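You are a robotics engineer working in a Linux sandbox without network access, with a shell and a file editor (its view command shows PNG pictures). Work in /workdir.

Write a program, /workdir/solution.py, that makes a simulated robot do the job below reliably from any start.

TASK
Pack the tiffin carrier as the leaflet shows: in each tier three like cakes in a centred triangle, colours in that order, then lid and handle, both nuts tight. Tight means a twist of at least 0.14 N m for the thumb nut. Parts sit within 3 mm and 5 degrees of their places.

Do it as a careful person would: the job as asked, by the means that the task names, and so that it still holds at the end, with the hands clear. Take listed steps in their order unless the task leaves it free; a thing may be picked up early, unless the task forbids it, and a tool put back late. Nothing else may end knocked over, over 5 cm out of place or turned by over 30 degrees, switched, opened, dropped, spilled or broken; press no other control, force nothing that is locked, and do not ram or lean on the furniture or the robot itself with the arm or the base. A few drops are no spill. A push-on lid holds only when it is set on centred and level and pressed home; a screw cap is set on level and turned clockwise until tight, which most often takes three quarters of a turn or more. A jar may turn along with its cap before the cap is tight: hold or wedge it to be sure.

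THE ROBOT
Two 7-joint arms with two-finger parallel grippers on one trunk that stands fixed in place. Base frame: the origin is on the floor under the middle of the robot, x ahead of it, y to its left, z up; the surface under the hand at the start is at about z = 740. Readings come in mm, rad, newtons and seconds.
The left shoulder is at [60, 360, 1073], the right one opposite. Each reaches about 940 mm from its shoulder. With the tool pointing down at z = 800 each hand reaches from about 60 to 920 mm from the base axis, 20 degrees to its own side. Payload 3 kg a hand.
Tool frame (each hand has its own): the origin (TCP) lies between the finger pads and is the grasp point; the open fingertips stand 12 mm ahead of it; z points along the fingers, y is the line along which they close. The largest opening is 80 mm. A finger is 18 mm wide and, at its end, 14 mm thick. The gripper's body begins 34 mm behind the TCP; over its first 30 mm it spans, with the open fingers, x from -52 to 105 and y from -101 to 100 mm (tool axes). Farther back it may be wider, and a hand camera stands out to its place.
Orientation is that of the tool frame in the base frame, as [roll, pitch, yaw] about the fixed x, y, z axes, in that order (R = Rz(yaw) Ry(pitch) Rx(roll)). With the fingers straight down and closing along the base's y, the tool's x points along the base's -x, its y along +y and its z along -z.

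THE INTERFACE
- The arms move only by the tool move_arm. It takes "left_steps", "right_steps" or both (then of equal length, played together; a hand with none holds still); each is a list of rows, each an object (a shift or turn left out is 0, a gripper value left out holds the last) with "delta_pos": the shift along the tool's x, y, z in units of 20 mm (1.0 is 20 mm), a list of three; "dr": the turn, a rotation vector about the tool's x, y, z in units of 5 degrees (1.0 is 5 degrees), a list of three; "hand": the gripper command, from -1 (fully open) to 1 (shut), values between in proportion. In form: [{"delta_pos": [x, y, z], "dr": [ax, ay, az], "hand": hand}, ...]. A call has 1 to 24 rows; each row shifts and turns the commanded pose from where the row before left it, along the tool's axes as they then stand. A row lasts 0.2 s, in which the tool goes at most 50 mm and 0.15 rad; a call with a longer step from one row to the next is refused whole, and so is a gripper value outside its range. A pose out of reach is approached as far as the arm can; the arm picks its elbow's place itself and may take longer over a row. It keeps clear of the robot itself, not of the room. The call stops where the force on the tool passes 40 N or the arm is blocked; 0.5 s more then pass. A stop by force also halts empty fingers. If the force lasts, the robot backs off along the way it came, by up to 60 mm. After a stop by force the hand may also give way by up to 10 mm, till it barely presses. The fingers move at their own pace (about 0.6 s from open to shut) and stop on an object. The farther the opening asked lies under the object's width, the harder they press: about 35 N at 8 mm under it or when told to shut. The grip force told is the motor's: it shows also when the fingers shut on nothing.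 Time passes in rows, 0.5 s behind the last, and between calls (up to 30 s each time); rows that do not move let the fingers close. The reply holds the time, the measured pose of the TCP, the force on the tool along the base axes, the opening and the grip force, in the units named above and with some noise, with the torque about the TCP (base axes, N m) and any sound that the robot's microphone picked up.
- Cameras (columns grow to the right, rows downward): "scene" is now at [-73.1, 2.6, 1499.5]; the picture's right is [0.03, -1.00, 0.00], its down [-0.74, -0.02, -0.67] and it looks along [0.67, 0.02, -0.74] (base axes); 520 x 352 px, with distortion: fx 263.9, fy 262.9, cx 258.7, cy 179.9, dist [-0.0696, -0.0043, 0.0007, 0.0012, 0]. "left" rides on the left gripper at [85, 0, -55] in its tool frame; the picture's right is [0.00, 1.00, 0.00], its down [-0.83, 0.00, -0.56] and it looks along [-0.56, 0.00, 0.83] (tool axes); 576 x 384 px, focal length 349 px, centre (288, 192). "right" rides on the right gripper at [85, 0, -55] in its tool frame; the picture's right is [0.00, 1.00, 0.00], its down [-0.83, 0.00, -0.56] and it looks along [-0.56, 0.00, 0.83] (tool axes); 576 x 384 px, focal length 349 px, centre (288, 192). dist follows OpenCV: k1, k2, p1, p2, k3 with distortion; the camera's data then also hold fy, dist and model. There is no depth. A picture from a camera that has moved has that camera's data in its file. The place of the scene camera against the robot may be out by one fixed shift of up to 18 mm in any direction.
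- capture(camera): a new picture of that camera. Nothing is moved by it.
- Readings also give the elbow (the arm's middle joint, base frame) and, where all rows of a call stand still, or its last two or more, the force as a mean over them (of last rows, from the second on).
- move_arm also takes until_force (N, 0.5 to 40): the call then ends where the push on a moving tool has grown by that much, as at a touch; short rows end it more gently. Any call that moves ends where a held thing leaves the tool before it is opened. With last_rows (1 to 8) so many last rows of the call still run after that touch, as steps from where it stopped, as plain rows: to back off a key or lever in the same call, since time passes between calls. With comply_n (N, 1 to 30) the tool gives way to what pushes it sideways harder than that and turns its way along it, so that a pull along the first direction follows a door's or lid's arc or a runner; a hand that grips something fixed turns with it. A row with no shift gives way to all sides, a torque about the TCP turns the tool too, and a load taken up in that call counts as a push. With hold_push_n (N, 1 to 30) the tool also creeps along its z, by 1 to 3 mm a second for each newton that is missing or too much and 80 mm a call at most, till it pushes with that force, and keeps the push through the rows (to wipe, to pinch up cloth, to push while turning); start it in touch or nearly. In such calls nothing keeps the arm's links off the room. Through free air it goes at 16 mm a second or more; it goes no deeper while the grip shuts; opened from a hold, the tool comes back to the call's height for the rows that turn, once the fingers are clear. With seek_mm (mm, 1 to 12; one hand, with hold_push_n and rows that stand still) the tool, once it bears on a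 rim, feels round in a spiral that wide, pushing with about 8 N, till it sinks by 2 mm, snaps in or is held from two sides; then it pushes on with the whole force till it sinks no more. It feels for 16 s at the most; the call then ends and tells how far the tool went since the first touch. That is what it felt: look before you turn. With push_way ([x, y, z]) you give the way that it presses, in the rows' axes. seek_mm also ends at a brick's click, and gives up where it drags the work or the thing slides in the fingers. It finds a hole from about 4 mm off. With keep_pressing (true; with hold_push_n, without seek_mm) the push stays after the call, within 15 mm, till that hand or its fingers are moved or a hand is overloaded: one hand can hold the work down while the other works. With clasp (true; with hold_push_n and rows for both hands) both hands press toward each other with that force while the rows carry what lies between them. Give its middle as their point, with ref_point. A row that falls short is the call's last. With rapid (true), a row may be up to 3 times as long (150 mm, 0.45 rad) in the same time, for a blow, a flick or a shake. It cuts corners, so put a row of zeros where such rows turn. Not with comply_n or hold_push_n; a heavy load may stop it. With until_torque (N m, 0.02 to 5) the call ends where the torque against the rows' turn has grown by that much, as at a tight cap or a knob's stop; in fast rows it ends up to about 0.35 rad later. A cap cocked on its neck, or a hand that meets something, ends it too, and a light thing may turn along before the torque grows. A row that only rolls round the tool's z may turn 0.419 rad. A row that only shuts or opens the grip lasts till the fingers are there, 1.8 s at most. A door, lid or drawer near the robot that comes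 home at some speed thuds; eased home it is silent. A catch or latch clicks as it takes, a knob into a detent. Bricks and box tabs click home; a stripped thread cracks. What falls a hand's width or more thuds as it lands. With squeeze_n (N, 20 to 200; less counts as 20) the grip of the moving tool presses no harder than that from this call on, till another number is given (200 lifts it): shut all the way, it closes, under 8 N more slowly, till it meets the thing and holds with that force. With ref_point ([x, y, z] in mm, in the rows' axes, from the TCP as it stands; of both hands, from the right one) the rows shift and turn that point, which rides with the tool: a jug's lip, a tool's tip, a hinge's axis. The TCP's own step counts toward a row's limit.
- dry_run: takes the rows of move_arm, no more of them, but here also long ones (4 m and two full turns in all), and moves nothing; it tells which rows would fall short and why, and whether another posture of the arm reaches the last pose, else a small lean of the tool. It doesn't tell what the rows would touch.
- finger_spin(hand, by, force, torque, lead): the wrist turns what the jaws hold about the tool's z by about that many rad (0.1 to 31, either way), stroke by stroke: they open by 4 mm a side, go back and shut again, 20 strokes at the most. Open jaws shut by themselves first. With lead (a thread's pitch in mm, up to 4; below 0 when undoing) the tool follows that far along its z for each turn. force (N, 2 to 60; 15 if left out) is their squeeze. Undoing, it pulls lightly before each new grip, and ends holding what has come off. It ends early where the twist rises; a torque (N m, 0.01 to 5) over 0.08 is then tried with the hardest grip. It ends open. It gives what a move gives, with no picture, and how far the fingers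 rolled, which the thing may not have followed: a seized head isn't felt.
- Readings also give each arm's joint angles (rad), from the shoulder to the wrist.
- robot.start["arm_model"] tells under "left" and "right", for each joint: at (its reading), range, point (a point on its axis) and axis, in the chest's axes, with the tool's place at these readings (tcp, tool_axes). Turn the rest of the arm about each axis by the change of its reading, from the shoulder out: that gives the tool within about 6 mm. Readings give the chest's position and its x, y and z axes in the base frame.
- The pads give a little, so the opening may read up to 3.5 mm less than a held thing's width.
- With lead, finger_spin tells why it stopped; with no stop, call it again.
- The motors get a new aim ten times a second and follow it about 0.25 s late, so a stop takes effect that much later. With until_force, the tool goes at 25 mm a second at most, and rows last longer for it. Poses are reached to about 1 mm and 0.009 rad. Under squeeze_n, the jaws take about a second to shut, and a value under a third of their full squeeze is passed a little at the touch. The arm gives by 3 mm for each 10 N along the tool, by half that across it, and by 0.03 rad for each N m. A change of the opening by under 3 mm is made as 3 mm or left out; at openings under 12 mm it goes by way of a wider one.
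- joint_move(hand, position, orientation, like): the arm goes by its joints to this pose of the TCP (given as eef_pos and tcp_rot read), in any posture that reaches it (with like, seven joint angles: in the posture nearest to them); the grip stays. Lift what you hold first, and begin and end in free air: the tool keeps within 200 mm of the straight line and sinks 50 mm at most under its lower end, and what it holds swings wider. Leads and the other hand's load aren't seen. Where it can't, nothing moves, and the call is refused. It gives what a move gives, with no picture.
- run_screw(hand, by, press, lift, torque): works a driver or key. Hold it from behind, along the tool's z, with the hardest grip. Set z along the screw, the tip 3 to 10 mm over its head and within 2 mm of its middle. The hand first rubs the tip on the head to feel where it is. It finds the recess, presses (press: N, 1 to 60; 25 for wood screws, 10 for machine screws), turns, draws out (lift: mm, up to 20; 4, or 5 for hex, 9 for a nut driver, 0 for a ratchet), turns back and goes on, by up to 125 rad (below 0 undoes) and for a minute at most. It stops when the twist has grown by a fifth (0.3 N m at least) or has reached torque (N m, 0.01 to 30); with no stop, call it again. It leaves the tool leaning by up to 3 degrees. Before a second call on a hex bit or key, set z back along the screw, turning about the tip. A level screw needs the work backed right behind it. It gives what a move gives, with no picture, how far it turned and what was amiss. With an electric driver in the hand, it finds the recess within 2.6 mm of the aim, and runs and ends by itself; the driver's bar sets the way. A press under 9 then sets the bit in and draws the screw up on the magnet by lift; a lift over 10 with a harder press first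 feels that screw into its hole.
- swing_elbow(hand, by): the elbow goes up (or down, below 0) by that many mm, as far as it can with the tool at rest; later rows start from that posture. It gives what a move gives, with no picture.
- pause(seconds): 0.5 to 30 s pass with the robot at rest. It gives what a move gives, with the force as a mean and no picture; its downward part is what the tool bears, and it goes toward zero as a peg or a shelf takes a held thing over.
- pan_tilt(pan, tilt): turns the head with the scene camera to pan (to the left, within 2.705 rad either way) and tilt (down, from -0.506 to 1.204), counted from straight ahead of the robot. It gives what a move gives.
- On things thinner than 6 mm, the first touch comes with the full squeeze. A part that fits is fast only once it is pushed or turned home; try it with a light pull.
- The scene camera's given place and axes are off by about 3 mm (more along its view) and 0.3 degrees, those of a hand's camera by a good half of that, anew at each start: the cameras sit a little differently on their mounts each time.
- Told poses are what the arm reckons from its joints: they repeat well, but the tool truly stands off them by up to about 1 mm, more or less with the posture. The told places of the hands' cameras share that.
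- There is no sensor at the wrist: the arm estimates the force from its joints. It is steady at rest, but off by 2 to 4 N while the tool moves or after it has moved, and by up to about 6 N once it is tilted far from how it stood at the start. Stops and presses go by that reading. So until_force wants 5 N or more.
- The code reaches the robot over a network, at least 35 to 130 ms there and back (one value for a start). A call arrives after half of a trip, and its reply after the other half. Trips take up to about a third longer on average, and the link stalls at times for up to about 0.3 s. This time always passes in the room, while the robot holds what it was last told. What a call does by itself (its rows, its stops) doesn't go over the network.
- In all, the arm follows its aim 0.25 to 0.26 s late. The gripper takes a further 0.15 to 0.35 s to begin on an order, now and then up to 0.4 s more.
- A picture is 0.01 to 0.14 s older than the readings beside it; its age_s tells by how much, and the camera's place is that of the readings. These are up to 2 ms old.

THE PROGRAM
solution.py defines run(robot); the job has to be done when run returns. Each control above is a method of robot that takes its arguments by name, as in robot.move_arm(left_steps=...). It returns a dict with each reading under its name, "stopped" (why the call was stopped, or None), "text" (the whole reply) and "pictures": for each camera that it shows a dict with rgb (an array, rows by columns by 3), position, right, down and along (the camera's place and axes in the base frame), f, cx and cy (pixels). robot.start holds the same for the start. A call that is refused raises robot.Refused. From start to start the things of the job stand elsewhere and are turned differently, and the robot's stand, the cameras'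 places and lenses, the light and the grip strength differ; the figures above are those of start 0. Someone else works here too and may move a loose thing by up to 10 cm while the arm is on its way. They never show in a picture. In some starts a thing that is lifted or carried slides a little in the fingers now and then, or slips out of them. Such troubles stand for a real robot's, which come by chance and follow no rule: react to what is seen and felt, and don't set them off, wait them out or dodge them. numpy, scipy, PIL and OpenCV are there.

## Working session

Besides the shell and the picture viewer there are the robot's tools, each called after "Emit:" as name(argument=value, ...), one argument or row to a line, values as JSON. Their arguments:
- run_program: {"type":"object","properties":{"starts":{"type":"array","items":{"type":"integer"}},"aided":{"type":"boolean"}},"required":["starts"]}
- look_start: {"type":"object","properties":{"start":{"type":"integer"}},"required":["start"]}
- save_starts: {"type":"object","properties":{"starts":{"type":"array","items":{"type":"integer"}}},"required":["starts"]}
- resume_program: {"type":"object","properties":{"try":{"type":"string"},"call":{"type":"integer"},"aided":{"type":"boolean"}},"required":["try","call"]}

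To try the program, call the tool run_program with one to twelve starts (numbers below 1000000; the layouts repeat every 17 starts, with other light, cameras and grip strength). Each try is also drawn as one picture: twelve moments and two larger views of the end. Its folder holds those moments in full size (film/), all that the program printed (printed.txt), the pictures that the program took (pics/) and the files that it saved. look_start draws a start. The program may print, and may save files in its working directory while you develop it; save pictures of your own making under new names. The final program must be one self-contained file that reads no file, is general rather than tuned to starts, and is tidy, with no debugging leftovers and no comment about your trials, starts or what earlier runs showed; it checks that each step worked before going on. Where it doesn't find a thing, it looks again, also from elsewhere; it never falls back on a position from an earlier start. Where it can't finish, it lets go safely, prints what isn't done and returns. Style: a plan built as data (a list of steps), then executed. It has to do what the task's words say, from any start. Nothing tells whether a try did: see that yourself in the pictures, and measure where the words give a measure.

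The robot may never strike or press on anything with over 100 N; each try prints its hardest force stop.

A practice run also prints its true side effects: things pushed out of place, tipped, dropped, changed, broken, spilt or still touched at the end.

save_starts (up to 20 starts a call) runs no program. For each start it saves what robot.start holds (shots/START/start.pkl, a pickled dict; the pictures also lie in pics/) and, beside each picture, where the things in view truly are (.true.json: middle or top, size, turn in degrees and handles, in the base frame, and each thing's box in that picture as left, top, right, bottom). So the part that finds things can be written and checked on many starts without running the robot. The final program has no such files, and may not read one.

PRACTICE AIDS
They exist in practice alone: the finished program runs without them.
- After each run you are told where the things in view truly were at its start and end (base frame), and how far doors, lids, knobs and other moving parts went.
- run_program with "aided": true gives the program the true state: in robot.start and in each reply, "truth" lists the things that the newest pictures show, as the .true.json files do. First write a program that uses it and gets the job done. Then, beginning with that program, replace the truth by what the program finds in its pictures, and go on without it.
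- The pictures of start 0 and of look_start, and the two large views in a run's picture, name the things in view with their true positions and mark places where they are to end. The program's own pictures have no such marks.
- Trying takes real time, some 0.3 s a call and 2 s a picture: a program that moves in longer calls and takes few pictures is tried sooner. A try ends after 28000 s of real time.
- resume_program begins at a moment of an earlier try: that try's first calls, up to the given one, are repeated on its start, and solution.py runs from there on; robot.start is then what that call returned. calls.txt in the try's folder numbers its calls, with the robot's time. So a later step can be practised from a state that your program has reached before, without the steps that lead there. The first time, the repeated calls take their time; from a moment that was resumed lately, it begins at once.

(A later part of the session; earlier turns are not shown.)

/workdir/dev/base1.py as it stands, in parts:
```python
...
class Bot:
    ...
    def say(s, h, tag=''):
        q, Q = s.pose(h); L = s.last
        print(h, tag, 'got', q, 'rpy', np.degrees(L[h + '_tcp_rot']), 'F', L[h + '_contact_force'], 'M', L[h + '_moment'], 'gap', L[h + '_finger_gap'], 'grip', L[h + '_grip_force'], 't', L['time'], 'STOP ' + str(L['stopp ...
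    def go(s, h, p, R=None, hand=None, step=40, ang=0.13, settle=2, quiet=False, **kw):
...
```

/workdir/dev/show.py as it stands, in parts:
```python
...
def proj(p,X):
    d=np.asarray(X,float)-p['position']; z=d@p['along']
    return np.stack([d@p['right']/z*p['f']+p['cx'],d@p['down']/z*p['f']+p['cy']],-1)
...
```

View /workdir/tmp/s.png

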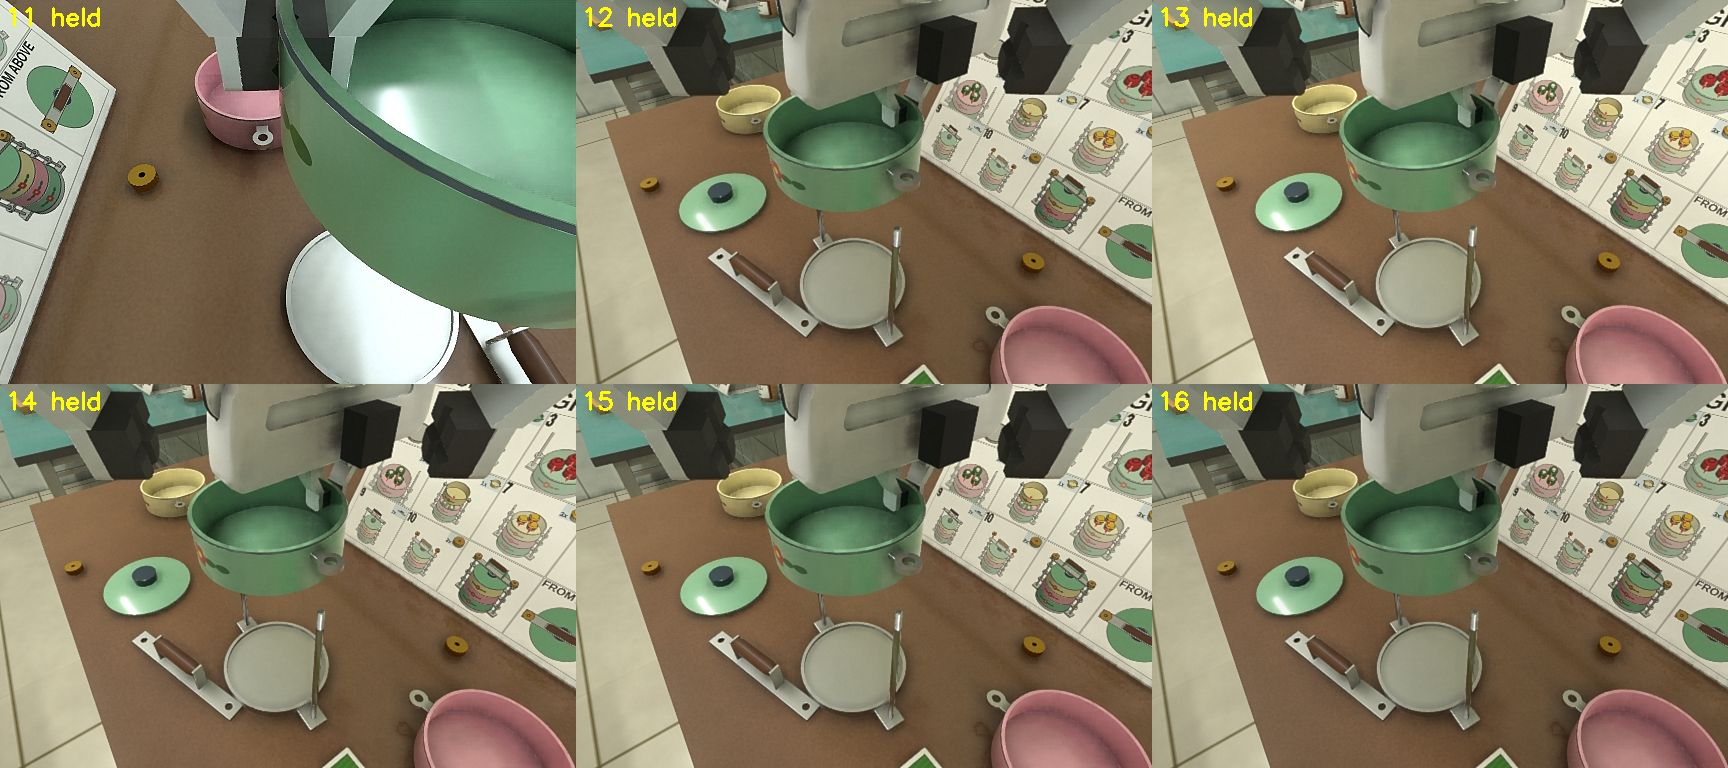

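```bash
cd /workdir; cat > dev/p0_head.py <<'EOF'
"""Packs the tiffin carrier in the order of its leaflet.

Lengths are in mm and angles in degrees. A pose is a 4 x 4 matrix in the base frame. A part's own
origin is the middle of its underside, with x along the line through its two holes or rods.
"""
import itertools
import math
from collections import namedtuple

import cv2
import numpy as np
from scipy.spatial import ConvexHull
from scipy.spatial.transform import Rotation

EOF
cat > dev/p1_geom.py <<'EOF'

# ---------------------------------------------------------------- geometry

UP = np.array([0.0, 0.0, 1.0])


def vec(*values):
    return np.array(values, float)


def norm(v):
    return np.linalg.norm(v, axis=-1)


def unit(v):
    return v / np.maximum(norm(v), 1e-9)[..., None]


def wrap(angle, period=360.0):
    return (angle + period / 2) % period - period / 2


def bearing(v):
    return math.degrees(math.atan2(v[1], v[0]))


def toward(angle):
    return vec(math.cos(math.radians(angle)), math.sin(math.radians(angle)), 0)


def pose(place=(0, 0, 0), yaw=0.0, pitch=0.0, roll=0.0):
    matrix = np.eye(4)
    matrix[:3, :3] = Rotation.from_euler('xyz', [roll, pitch, yaw], degrees=True).as_matrix()
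    matrix[:3, 3] = place
    return matrix


def tool_pose(place, heading=0.0, lean=0.0):
    """Fingers down, the hand's camera facing `heading`, the fingertips leant that way by `lean`."""
    return pose(place, heading, -lean) @ np.diag([-1.0, 1.0, -1.0, 1.0])


def heading_of(tool):
    return bearing(tool[:3, 1]) - 90


def place_of(matrix):
    return matrix[:3, 3].copy()


def yaw_of(matrix):
    return bearing(matrix[:3, 0])


def tilt_of(matrix):
    return math.degrees(math.acos(min(1.0, abs(matrix[2, 2]))))


def shifted(matrix, by):
    return pose(by) @ matrix


def nudged(matrix, twist):
    """The pose shifted by twist[:3] and turned about its own origin by twist[3:] (rad, base axes)."""
    result = matrix.copy()
    result[:3, :3] = Rotation.from_rotvec(twist[3:]).as_matrix() @ matrix[:3, :3]
    result[:3, 3] += twist[:3]
    return result


def twist_between(start, end):
    turn = Rotation.from_matrix(end[:3, :3] @ start[:3, :3].T).as_rotvec()
    return np.r_[end[:3, 3] - start[:3, 3], turn]


def inverse(matrix):
    return np.linalg.inv(matrix)


def carried(matrix, points):
    return np.asarray(points, float) @ matrix[:3, :3].T + matrix[:3, 3]


def circle(radius, height, count, centre=(0, 0)):
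    angle = (np.arange(count) + 0.5) * 2 * np.pi / count
    return np.c_[centre[0] + radius * np.cos(angle), centre[1] + radius * np.sin(angle), np.full(count, height)]


# A solid is a box, or an upright cylinder with an optional bore; a shape is a list of solids.
Solid = namedtuple('Solid', 'centre half bore')


def box(x, y, z):
    spans = np.sort(np.array([x, y, z], float))
    return Solid(spans.mean(1), (spans[:, 1] - spans[:, 0]) / 2, None)


def drum(radius, z, centre=(0, 0), bore=0.0):
    return Solid(vec(*centre, (z[0] + z[1]) / 2), vec(radius, radius, abs(z[1] - z[0]) / 2), bore)


def distance_to(shape, points):
    """Signed distance from points to a shape."""
    least = np.full(points.shape[:-1], np.inf)
    for centre, half, bore in shape:
        offset = np.abs(points - centre)
        over = offset - half
        if bore is not None:
            radial = np.hypot(offset[..., 0], offset[..., 1])
            over[..., 0] = np.maximum(radial - half[0], bore - radial) if bore else radial - half[0]
            over[..., 1] = -np.inf
        least = np.minimum(least, norm(np.maximum(over, 0)) + np.minimum(over.max(-1), 0))
    return least


def skin_of(shape, spacing=4.0):
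    """Points spread over a shape's surface."""
    clouds = []
    for centre, half, bore in shape:
        axes = [np.linspace(-h, h, int(2 * h / spacing) + 2) for h in half]
        grid = np.stack(np.meshgrid(*axes), -1).reshape(-1, 3)
        if bore is None:
            clouds.append(centre + grid[np.isclose(np.abs(grid), half).any(1)])
            continue
        radial = np.hypot(grid[:, 0], grid[:, 1])
        clouds.append(centre + grid[np.isclose(grid[:, 2], half[2]) & (radial < half[0]) & (radial > bore)])
        clouds += [centre + circle(r, z, int(6.3 * r / spacing) + 4) for r in (half[0], bore) if r for z in axes[2]]
    return np.vstack(clouds)

EOF
cat > dev/p2_parts.py <<'EOF'

# ---------------------------------------------------------------- the parts

HOLE_X = 79.0
HOLES = (-HOLE_X, HOLE_X)
ROD_TOP = 180.0
DISH_FLOOR, DISH_RIM, DISH_RADIUS, DISH_BORE = 8.0, 12.0, 65.0, 61.0
TIER_RIM, TIER_RADIUS, TIER_BORE, TIER_FLOOR = 47.0, 64.0, 61.0, 6.0
EAR_TOP, EAR_UNDER = 37.0, 32.0
LID_EDGE, LID_RADIUS, KNOB_TOP, KNOB_RADIUS = 6.0, 65.0, 30.0, 17.0
BAR_TOP, GRIP_HEIGHT = 5.0, 35.0
NUT_TOP, NUT_RADIUS = 14.0, 12.7

# An edge is a run of points with tangents, the part lying to the left as the camera sees it. Its
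# tint weighs red, green and blue so that the left side is the higher; ANY takes every contrast.
Edge = namedtuple('Edge', 'points tangents tint')
ANY = vec(0, 0, 0)
LIGHT = vec(0.58, 0.58, 0.58)


def ring(radius, height, eye, centre=(0, 0), tint=ANY, hole=False, side=0, spacing=3.0):
    """A level circle; side 1 keeps the arc that faces the eye, side -1 the far arc."""
    points = circle(radius, height, max(20, int(6.3 * radius / spacing)), centre)
    outward = unit((points - vec(*centre, height)))
    keep = side * (unit(eye - points) * outward).sum(1) >= 0.05 * abs(side)
    return Edge(points[keep], np.cross(UP, outward[keep]) * (-1 if hole else 1), tint)


def line(start, end, tint=ANY, spacing=2.0):
    start, end = vec(*start), vec(*end)
    count = max(2, int(norm(end - start) / spacing))
    share = (np.arange(count)[:, None] + 0.5) / count
    return Edge(start + share * (end - start), np.tile(unit(end - start), (count, 1)), tint)


def flanks(radius, z, eye, centre=(0, 0), tint=ANY, spacing=2.0):
    """The two outlines of an upright cylinder."""
    middle = vec(*centre, 0)
    away = (eye - middle)[:2]
    spread = math.degrees(math.acos(min(1.0, radius / norm(away))))
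    right, left = (middle + radius * toward(bearing(away) + sign * spread) for sign in (1, -1))
    return [line(right + z[0] * UP, right + z[1] * UP, tint, spacing),
            line(left + z[1] * UP, left + z[0] * UP, tint, spacing)]


def outline(profile, eye, tint=ANY):
    """The silhouette of a convex turned shape, given as (radius, height) pairs."""
    points = np.vstack([circle(radius, height, 48) for radius, height in profile])
    ahead = unit(points.mean(0) - eye)
    right = unit(np.cross(ahead, UP + vec(1e-3, 0, 0)))
    rays = points - eye
    flat = np.c_[rays @ right, rays @ np.cross(right, ahead)] / (rays @ ahead)[:, None]
    corners = points[ConvexHull(flat).vertices]
    steps = np.roll(corners, -1, 0) - corners
    counts = np.ceil(norm(steps) / 3).astype(int)
    share = np.concatenate([(np.arange(n) + 0.5) / n for n in counts])[:, None]
    return Edge(np.repeat(corners, counts, 0) + share * np.repeat(steps, counts, 0),
                np.repeat(unit(steps), counts, 0), tint)


def rod_edges(eye):
    edges = []
    for x in HOLES:
        edges += flanks(3.0, (8, ROD_TOP - 24), eye, (x, 0), spacing=4)
        edges += flanks(3.0, (ROD_TOP - 22, ROD_TOP - 2), eye, (x, 0), spacing=0.8)
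        edges.append(ring(2.1, ROD_TOP, eye, (x, 0), side=-1))
    return edges


def frame_edges(eye):
    edges = [ring(DISH_RADIUS, DISH_RIM, eye), ring(DISH_BORE, DISH_RIM, eye, hole=True, side=-1)]
    for s in (-1, 1):
        corners = [(s * x, s * y, 5) for x, y in ((67, -10), (90, -10), (90, 10), (67, 10))]
        edges += [line(a, b) for a, b in zip(corners, corners[1:])]
    return edges + rod_edges(eye)


def tier_edges(eye):
    edges = [ring(TIER_RADIUS, TIER_RIM, eye, side=-1), ring(TIER_RADIUS, TIER_RIM, eye, tint=LIGHT, side=1),
             ring(TIER_BORE, TIER_RIM, eye, tint=LIGHT, hole=True),
             *flanks(TIER_RADIUS, (6, TIER_RIM - 4), eye, spacing=3)]
    for x in HOLES:
        ear = ring(10.0, EAR_TOP, eye, (x, 0), spacing=1.2)
        free = np.abs(ear.points[:, 0]) > HOLE_X - 6
        edges += [Edge(ear.points[free], ear.tangents[free], ANY),
                  ring(4.6, EAR_TOP, eye, (x, 0), hole=True, spacing=0.9)]
    return edges


def lid_edges(eye):
    return [ring(LID_RADIUS, LID_EDGE, eye), ring(KNOB_RADIUS, KNOB_TOP, eye, tint=-LIGHT, side=-1, spacing=2),
            *flanks(KNOB_RADIUS - 0.5, (19, KNOB_TOP - 1), eye, tint=-LIGHT)]


def handle_edges(eye):
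    corners = [(x, y, BAR_TOP) for x, y in ((-91, -11), (91, -11), (91, 11), (-91, 11), (-91, -11))]
    edges = [line(a, b) for a, b in zip(corners, corners[1:])]
    return edges + [ring(4.3, BAR_TOP, eye, (x, 0), tint=LIGHT, hole=True, spacing=0.8) for x in HOLES]


def nut_edges(eye):
    return [ring(NUT_RADIUS, NUT_TOP, eye, tint=vec(0.4, 0.8, -0.45), spacing=1.5),
            ring(3.0, NUT_TOP, eye, tint=vec(0.7, 0.7, 0), hole=True, spacing=0.8)]


FRAME_SHAPE = [drum(DISH_RADIUS, (0, DISH_FLOOR)), drum(DISH_RADIUS, (0, DISH_RIM), bore=DISH_BORE),
               box((-90, 90), (-10, 10), (0, 5)), *(drum(3, (0, ROD_TOP), (x, 0)) for x in HOLES)]
TIER_SHAPE = [drum(TIER_RADIUS, (0, TIER_FLOOR)), drum(TIER_RADIUS, (0, TIER_RIM), bore=TIER_BORE),
              *(drum(10, (EAR_UNDER, EAR_TOP), (x, 0), bore=4.6) for x in HOLES)]
LID_SHAPE = [drum(LID_RADIUS, (0, LID_EDGE)), drum(48, (0, 12)), drum(30, (0, 16)), drum(KNOB_RADIUS, (0, KNOB_TOP))]
HANDLE_SHAPE = [box((-91, 91), (-11, 11), (0, BAR_TOP)), box((-38, 38), (-8, 8), (GRIP_HEIGHT - 8, GRIP_HEIGHT + 9)),
                *(box((s * 35, s * 39), (-9, 9), (0, GRIP_HEIGHT + 9)) for s in (-1, 1))]
NUT_SHAPE = [drum(NUT_RADIUS, (0, NUT_TOP))]


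def hand_shape(gap):
    """The gripper and wrist in the tool frame, with the fingers `gap` apart."""
    shape = [box((-19, 19), (-101, 101), (-100, -34)), box((-25, 25), (-55, 55), (-100, -34)),
             drum(32, (-110, -75)), drum(45, (-260, -105)), drum(26, (-145, -103), (-45, 45)),
             box((-8, 8), (-108, -40), (-122, -80)), box((-52, -25), (-18, 18), (-82, -41)),
             box((71, 109), (-14, 14), (-83, -45)), box((25, 80), (-6, 6), (-96, -66))]
    for s in (-1, 1):
        inner = s * gap / 2
        shape += [box((-9, 9), (inner, inner + s * 15), (-6, 12)),
                  box((-10, 10), (inner + s * 8, inner + s * 20), (-13, -6)),
                  box((-10, 10), (inner + s * 12, inner + s * 24), (-20, -13)),
                  box((-11, 11), (inner + s * 12, inner + s * 26.4), (-34, -20))]
    return shape

EOF
cat > dev/p3_fit.py <<'EOF'

# ---------------------------------------------------------------- measuring in pictures

TABLE_COLOUR = vec(122, 88, 65)


class View:
    """A hand camera's picture, balanced so that the table has its usual colour."""

    def __init__(self, picture, tool, gap, mount):
        self.tool, self.gap = tool, gap
        self.focus, self.centre = picture['f'], vec(picture['cx'], picture['cy']) - 0.5
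        told = np.eye(4)
        told[:3] = np.c_[picture['right'], picture['down'], picture['along'], picture['position']]
        self.camera = tool @ nudged(inverse(tool) @ told, mount)
        rgb = cv2.GaussianBlur(picture['rgb'].astype(np.float32), (0, 0), 0.7)
        self.rgb = (rgb * TABLE_COLOUR / self.table_colour(rgb)).astype(np.float32)
        self.open = self.beside_fingers()

    @staticmethod
    def table_colour(rgb):
        pixels = rgb[::4, ::4].reshape(-1, 3) + 1
        chroma = np.log(pixels[:, ::2] / pixels[:, 1:2])
        brown = (np.abs(chroma - (0.30, -0.30)) < (0.22, 0.30)).all(1)
        if brown.sum() < 300:
            return TABLE_COLOUR * np.median(pixels) / 100
        brown &= norm(chroma - np.median(chroma[brown], 0)) < 0.15
        return np.median(pixels[brown], 0)

    def beside_fingers(self):
        mask = np.ones(self.rgb.shape[:2], np.uint8)
        for centre, half, _ in hand_shape(self.gap)[-8:]:
            corners = centre + (half + 1.2) * np.array(list(itertools.product((-1, 1), repeat=3)))
            pixels = self.project(carried(self.tool, corners))
            cv2.fillConvexPoly(mask, cv2.convexHull(pixels.round().astype(np.int32)), 0)
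        mask[:3] = mask[-3:] = mask[:, :3] = mask[:, -3:] = 0
        return mask

    @property
    def eye(self):
        return self.camera[:3, 3]

    def project(self, points):
        local = (points - self.eye) @ self.camera[:3, :3]
        return local[..., :2] / np.maximum(local[..., 2:], 1.0) * self.focus + self.centre

    def sample(self, image, pixels):
        flat = pixels.reshape(-1, 2).astype(np.float32)
        grid = np.resize(flat, (len(flat) // 512 + 1, 512, 2))
        values = cv2.remap(image, grid, None, cv2.INTER_LINEAR)
        return values.reshape(-1, *image.shape[2:])[:len(flat)].reshape(*pixels.shape[:-1], *image.shape[2:])

    def shows(self, points, screens=()):
        """Which points lie in the picture and behind none of the (pose, shape) screens."""
        shown = self.sample(self.open, self.project(points)) > 0
        depths = np.r_[2:30:1.5, 30:220:4][:, None, None]
        for where, shape in screens:
            starts = carried(inverse(where), points[shown])
            rays = starts + depths * unit(carried(inverse(where), self.eye) - starts)
            shown[shown] = distance_to(shape, rays).min(0, initial=np.inf) > -0.4
        return shown

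    def normals(self, points, tangents):
        along = unit(self.project(points + 0.1 * tangents) - self.project(points))
        return np.stack([-along[..., 1], along[..., 0]], -1)

    def contrast(self, pixels, normals, tints):
        """How sharply the colour steps across edges at these pixels."""
        step = self.sample(self.rgb, pixels - 0.75 * normals) - self.sample(self.rgb, pixels + 0.75 * normals)
        return np.where(tints.any(-1), (step * tints).sum(-1), norm(step))

    def find_edges(self, points, tangents, tints, reach):
        """For each model point the best edge within `reach` pixels: place, normal and trust."""
        pixels, normals = self.project(points), self.normals(points, tangents)
        offsets = np.arange(-reach - 0.5, reach + 0.6, 0.5)
        probes = pixels + offsets[:, None, None] * normals
        aside = normals[:, ::-1] * (1, -1)
        strength = sum(self.contrast(probes + s * aside, normals, tints) for s in (-1, 0, 1)) / 3
        before, middle, after = strength[:-2], strength[1:-1], strength[2:]
        merit = ((middle >= before) & (middle > after) & (middle > 5)) * np.sqrt(np.abs(middle))
        merit *= np.exp(-0.7 * (offsets[1:-1, None] / reach) ** 2)
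        best = merit.argmax(0), np.arange(len(points))
        before, middle, after = before[best], middle[best], after[best]
        offset = offsets[1:-1][best[0]] + 0.25 * (after - before) / np.maximum(2 * middle - before - after, 1e-6)
        trust = (merit[best] > 0) * np.clip(middle / 25, 0, 1)
        return pixels + np.clip(offset, -reach, reach)[:, None] * normals, normals, trust


class Body:
    """A rigid model to be fitted; `spread` says how far it may be off (3 shifts, 3 turns)."""

    def __init__(self, edges, shape, where, spread):
        self.edges, self.shape, self.pose = edges, shape, where.copy()
        self.spread = np.r_[spread[:3], np.radians(spread[3:])]
        self.support, self.seen, self.error = 0.0, 0, np.full(6, np.inf)

    def visible_edges(self, view, screens=()):
        """The edge points that the view can show, in the body's frame, with tangents and tints."""
        edges = self.edges(carried(inverse(self.pose), view.eye))
        points, tangents = (np.vstack([edge[k] for edge in edges]) for k in (0, 1))
        tints = np.vstack([np.tile(edge.tint, (len(edge.points), 1)) for edge in edges])
        shown = view.shows(carried(self.pose, points), screens)
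        return points[shown], tangents[shown], tints[shown]


def search(body, views, twists, screens=()):
    """Moves the body by that one of the twists under which its edges stand out best."""
    turns = Rotation.from_rotvec(twists[:, 3:]).as_matrix() @ body.pose[:3, :3]
    score = np.zeros(len(twists))
    for view in views:
        points, tangents, tints = (a[::2] for a in body.visible_edges(view, screens))
        if len(points):
            world = points @ turns.transpose(0, 2, 1) + (body.pose[:3, 3] + twists[:, :3])[:, None]
            normals = view.normals(world, tangents @ turns.transpose(0, 2, 1))
            pixels = view.project(world)
            shown = view.sample(view.open, pixels)
            score += (np.clip(view.contrast(pixels, normals, tints), -10, 30) * shown).sum(1)
    body.pose = nudged(body.pose, twists[score.argmax()])


def twist_grid(x=(0,), y=(0,), z=(0,), yaw=(0,)):
    return np.array([(*shift, 0, 0, math.radians(turn)) for *shift, turn in itertools.product(x, y, z, yaw)])


def span(limit, step):
    return np.arange(-limit, limit + step / 2, step)


def fit(bodies, views, screens=(), reaches=(4, 3, 2, 1.5, 1.5), view_spread=1e-3, mount_spread=1e-3):
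    """Fits the bodies' edges to the views by robust least squares.

    Each view may shift on its own by about view_spread, and all together on the hand by about
    mount_spread; the twist of that common shift is returned.
    """
    camera_scale = np.r_[1, 1, 1, np.radians([0.12] * 3)]
    spread = np.concatenate([body.spread for body in bodies] + [camera_scale * view_spread] * len(views)
                            + [camera_scale * mount_spread])
    total = np.zeros(len(spread))
    cameras = [view.camera for view in views]
    for round_number, reach in enumerate(reaches):
        if round_number in (0, 2):
            solids = [(body.pose, body.shape) for body in bodies] + list(screens)
            models = [(b, v, *body.visible_edges(view, solids))
                      for b, body in enumerate(bodies) for v, view in enumerate(views)]
            models = [model for model in models if len(model[2])]
        if not models:
            break
        matches = [views[v].find_edges(carried(bodies[b].pose, points), tangents @ bodies[b].pose[:3, :3].T, tints, reach)
                   for b, v, points, tangents, tints in models]
        for _ in range(3):
            matrix, pull = np.diag(spread ** -2.0), -total / spread ** 2
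            hits, counts = np.zeros(len(bodies)), np.zeros(len(bodies))
            for (b, v, points, _, _), (targets, normals, trust) in zip(models, matches):
                view, world = views[v], carried(bodies[b].pose, points)
                pixels = view.project(world)
                miss = ((targets - pixels) * normals).sum(1)
                depth = (world - view.eye) @ view.camera[:3, 2]
                slope = np.c_[normals * view.focus, -((pixels - view.centre) * normals).sum(1)]
                slope = slope / depth[:, None] @ view.camera[:3, :3].T
                lever = np.cross(world - view.eye, slope)
                rows = np.zeros((len(world), len(spread)))
                rows[:, 6 * b:6 * b + 6] = np.c_[slope, np.cross(world - bodies[b].pose[:3, 3], slope)]
                rows[:, 6 * (len(bodies) + v):][:, :6] = -np.c_[slope, lever]
                rows[:, -6:] = -np.c_[slope @ view.tool[:3, :3], lever @ view.tool[:3, :3]]
                weight = trust / (1 + (miss / (0.3 * reach)) ** 2) ** 2
                matrix += rows.T @ (rows * weight[:, None])
                pull += rows.T @ (weight * miss)
                hits[b] += ((np.abs(miss) < 1.0) & (trust > 0.3)).sum()
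                counts[b] += len(miss)
            step = np.linalg.solve(matrix, pull)
            total += step
            twists = step.reshape(-1, 6)
            for body, twist in zip(bodies, twists):
                body.pose = nudged(body.pose, twist)
            for view, twist in zip(views, twists[len(bodies):]):
                view.camera = nudged(view.camera, twist + (twists[-1].reshape(2, 3) @ view.tool[:3, :3].T).ravel())
        errors = np.sqrt(np.diag(np.linalg.inv(matrix))).reshape(-1, 6)
        for body, hit, count, error in zip(bodies, hits, counts, errors):
            body.support, body.seen, body.error = hit / max(count, 1), int(hit), error
    for view, camera in zip(views, cameras):
        view.fitted, view.camera = view.camera, camera
    return total[-6:]

EOF
cat > dev/lab.py <<'EOF'
import sys,pickle,glob,os
sys.path.insert(0,'/workdir/dev')
for f in sorted(glob.glob('/workdir/dev/p[0-9]_*.py')): exec(compile(open(f).read(),f,'exec'))
np.set_printoptions(suppress=True,precision=2,linewidth=170)
def load(run): return pickle.load(open(glob.glob(f'/workdir/runs/{run}*/shots.pkl')[0],'rb'))
NOM=np.eye(4); _a=math.atan2(85,125); NOM[:3]=np.c_[[0,1,0],[-math.cos(_a),0,-math.sin(_a)],[-math.sin(_a),0,math.cos(_a)],[85,0,-55]]
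def view(s,mount=np.zeros(6)):
    tag,c,r=s; p=r['pictures'][c]
    told=np.eye(4); told[:3]=np.c_[p['right'],p['down'],p['along'],p['position']]
    gap=r['state'][c+'_finger_gap'] if 'state' in r else 80
    return View(p,told@inverse(NOM),gap,mount)
def draw(v,bodies,screens=(),zoom=2,fitted=True,crop=None):
    im=np.clip(v.rgb[...,::-1],0,255).astype(np.uint8); im=cv2.resize(im,None,fx=zoom,fy=zoom,interpolation=cv2.INTER_CUBIC)
    cam=v.camera
    if fitted and hasattr(v,'fitted'): v.camera=v.fitted
    sol=[(b.pose,b.shape) for b in bodies]+list(screens); allp=[]
    for b in bodies:
        P,T,W=b.visible_edges(v,sol)
        if not len(P): continue
        X=carried(b.pose,P); t,n,tr=v.find_edges(X,T@b.pose[:3,:3].T,W,1.5); uv=v.project(X); allp.append(uv)
        ok=(np.abs(((t-uv)*n).sum(1))<1)&(tr>.3)
        for u,o in zip(uv,ok): cv2.circle(im,tuple(((u+.5)*zoom*16-8).astype(int)),10,(255,0,0) if o else (0,0,255),-1,cv2.LINE_AA,4)
    v.camera=cam
    if crop and allp:
        a=np.vstack(allp); c=(a.min(0)+a.max(0))/2*zoom; h=(a.max(0)-a.min(0)).max()/2*zoom+12*zoom
        M=np.array([[1,0,h-c[0]],[0,1,h-c[1]]])*(crop/2/h); im=cv2.warpAffine(im,M,(crop,crop),flags=cv2.INTER_LINEAR)
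    return np.ascontiguousarray(im[::-1,::-1])
def tile(ims,cols,out='/workdir/tmp/s.png'):
    ims=list(ims)
    while len(ims)%cols: ims.append(ims[0]*0)
    cv2.imwrite(out,np.vstack([np.hstack(ims[i:i+cols]) for i in range(0,len(ims),cols)]))
def desc(b): return '%s yaw %.2f tilt %.2f sup %.2f n %d err %s'%(place_of(b.pose),yaw_of(b.pose),tilt_of(b.pose),b.support,b.seen,b.error[:3])
def groups(items):
    """items: (body, views). Per edge group: least-squares outward and upward offset in mm."""
    G={}
    for b,views in items:
        for v in views:
            cam=v.camera; v.camera=v.fitted
            for k,e in enumerate(b.edges(carried(inverse(b.pose),v.eye))):
                if not len(e.points): continue
                X=carried(b.pose,e.points); s=v.shows(X,[(b.pose,b.shape)])
                if s.sum()<2: continue
                X=X[s]; T=e.tangents[s]@b.pose[:3,:3].T; t,n,tr=v.find_edges(X,T,np.tile(e.tint,(len(X),1)),2.5); uv=v.project(X)
                out=np.cross(T,UP); vert=norm(out)<.3
                out[vert]=np.cross(T,v.eye-X)[vert]; out=unit(out)
                G.setdefault(k,[]).append(np.c_[((v.project(X+out)-uv)*n).sum(1),((v.project(X+UP)-uv)*n).sum(1),((t-uv)*n).sum(1),tr])
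            v.camera=cam
    for k,g in G.items():
        g=np.vstack(g); x=np.zeros(2)
        for c in (2,1,.7,.5,.5,.5):
            w=g[:,3]/(1+((g[:,2]-g[:,:2]@x)/c)**2)**2
            x=np.linalg.solve(g[:,:2].T@(g[:,:2]*w[:,None])+np.eye(2)*.05,g[:,:2].T@(w*g[:,2]))
        r=g[:,2]-g[:,:2]@x; ok=(np.abs(r)<1)&(g[:,3]>.3)
        print(' group',k,'n',len(g),'out %.2f up %.2f'%tuple(x),'inl %.2f rms %.2f'%(ok.mean(),np.sqrt((r[ok]**2).mean()) if ok.any() else 0))
EOF
cat > tmp/t1.py <<'EOF'
exec(open('/workdir/dev/lab.py').read())
import time
sh=load('007')
vs=[view(s) for s in sh[:6]]
b=Body(frame_edges,FRAME_SHAPE,pose((690,53,740),-94),vec(5,5,2,.05,.05,3))
t=time.time()
m=fit([b],vs,reaches=(6,4,3,2,1.5,1.5),view_spread=.3,mount_spread=2); print(time.time()-t,desc(b),m[:3],np.degrees(m[3:]))
for v in vs: tw=twist_between(v.camera,v.fitted); print(tw[:3]-v.tool[:3,:3]@m[:3],np.degrees(tw[3:]-v.tool[:3,:3]@m[3:]))
groups([(b,vs)])
ims=[draw(v,[b],zoom=3,crop=560) for v in vs[1:4]]
vs=[view(s) for s in sh[6:11]]
b=Body(tier_edges,TIER_SHAPE,pose((792,254,740),-85),vec(5,5,2,.05,.05,3))
m=fit([b],vs,reaches=(6,4,3,2,1.5,1.5),view_spread=.3,mount_spread=2); print(desc(b),m[:3],np.degrees(m[3:]))
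groups([(b,vs)])
tile(ims+[draw(v,[b],zoom=3,crop=560) for v in (vs[0],vs[1],vs[4])],3)
EOF
python3 tmp/t1.py
```

```text
0.264080286026001 [690.53  53.48 741.09] yaw -93.53 tilt 0.02 sup 0.90 n 2893 err [0.25 0.25 0.58] [-1.98 -0.23  1.31] [-0.07  0.01  0.19]
[0.04 0.05 0.08] [-0.  0. -0.]
[-0.08 -0.15 -0.01] [-0.  0. -0.]
[ 0.04  0.1  -0.03] [-0.    0.    0.01]
[-0.04  0.01 -0.06] [-0.01  0.01 -0.01]
[ 0.04 -0.01 -0.01] [ 0.01 -0.01  0.  ]
[ 0.    0.01 -0.01] [-0.01 -0.01  0.01]
 group 0 n 814 out -0.16 up -0.14 inl 0.99 rms 0.13
 group 1 n 448 out -0.58 up -0.70 inl 1.00 rms 0.13
 group 2 n 55 out 0.82 up -0.15 inl 0.98 rms 0.29
 group 3 n 57 out -0.30 up -1.14 inl 1.00 rms 0.18
 group 4 n 66 out 2.42 up 2.97 inl 0.76 rms 0.32
 group 5 n 65 out 2.69 up 3.05 inl 0.91 rms 0.43
 group 6 n 52 out -0.24 up -0.76 inl 1.00 rms 0.36
 group 7 n 55 out 0.49 up -0.11 inl 0.98 rms 0.22
 group 8 n 222 out -0.01 up 0.02 inl 0.82 rms 0.46
 group 9 n 222 out 0.40 up 0.03 inl 0.93 rms 0.32
 group 10 n 150 out -0.06 up 0.01 inl 0.81 rms 0.23
 group 11 n 150 out -0.07 up -0.01 inl 0.85 rms 0.49
 group 12 n 57 out 0.26 up -0.03 inl 1.00 rms 0.32
 group 13 n 222 out 0.14 up 0.00 inl 0.78 rms 0.48
 group 14 n 222 out -0.23 up -0.02 inl 0.81 rms 0.42
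 group 15 n 150 out -0.08 up 0.01 inl 0.92 rms 0.32
 group 16 n 150 out -0.50 up 0.00 inl 0.63 rms 0.47
 group 17 n 58 out 0.25 up -0.33 inl 0.71 rms 0.46
[792.48 254.42 740.01] yaw -84.67 tilt 0.00 sup 0.79 n 1615 err [0.29 0.31 0.57] [-2.13 -0.68  3.08] [-0.04 -0.05  0.02]
 group 0 n 443 out 0.05 up 0.02 inl 0.98 rms 0.12
 group 1 n 163 out 0.04 up -0.05 inl 1.00 rms 0.09
 group 2 n 640 out 0.05 up -0.02 inl 0.97 rms 0.11
 group 3 n 60 out -0.02 up 0.00 inl 0.82 rms 0.33
 group 4 n 60 out -0.01 up -0.00 inl 0.83 rms 0.36
 group 5 n 180 out -0.49 up 2.00 inl 0.87 rms 0.19
 group 6 n 160 out 0.15 up 2.02 inl 0.93 rms 0.22
 group 7 n 180 out -0.50 up 1.93 inl 0.89 rms 0.16
 group 8 n 160 out 0.14 up 1.98 inl 0.93 rms 0.19
```

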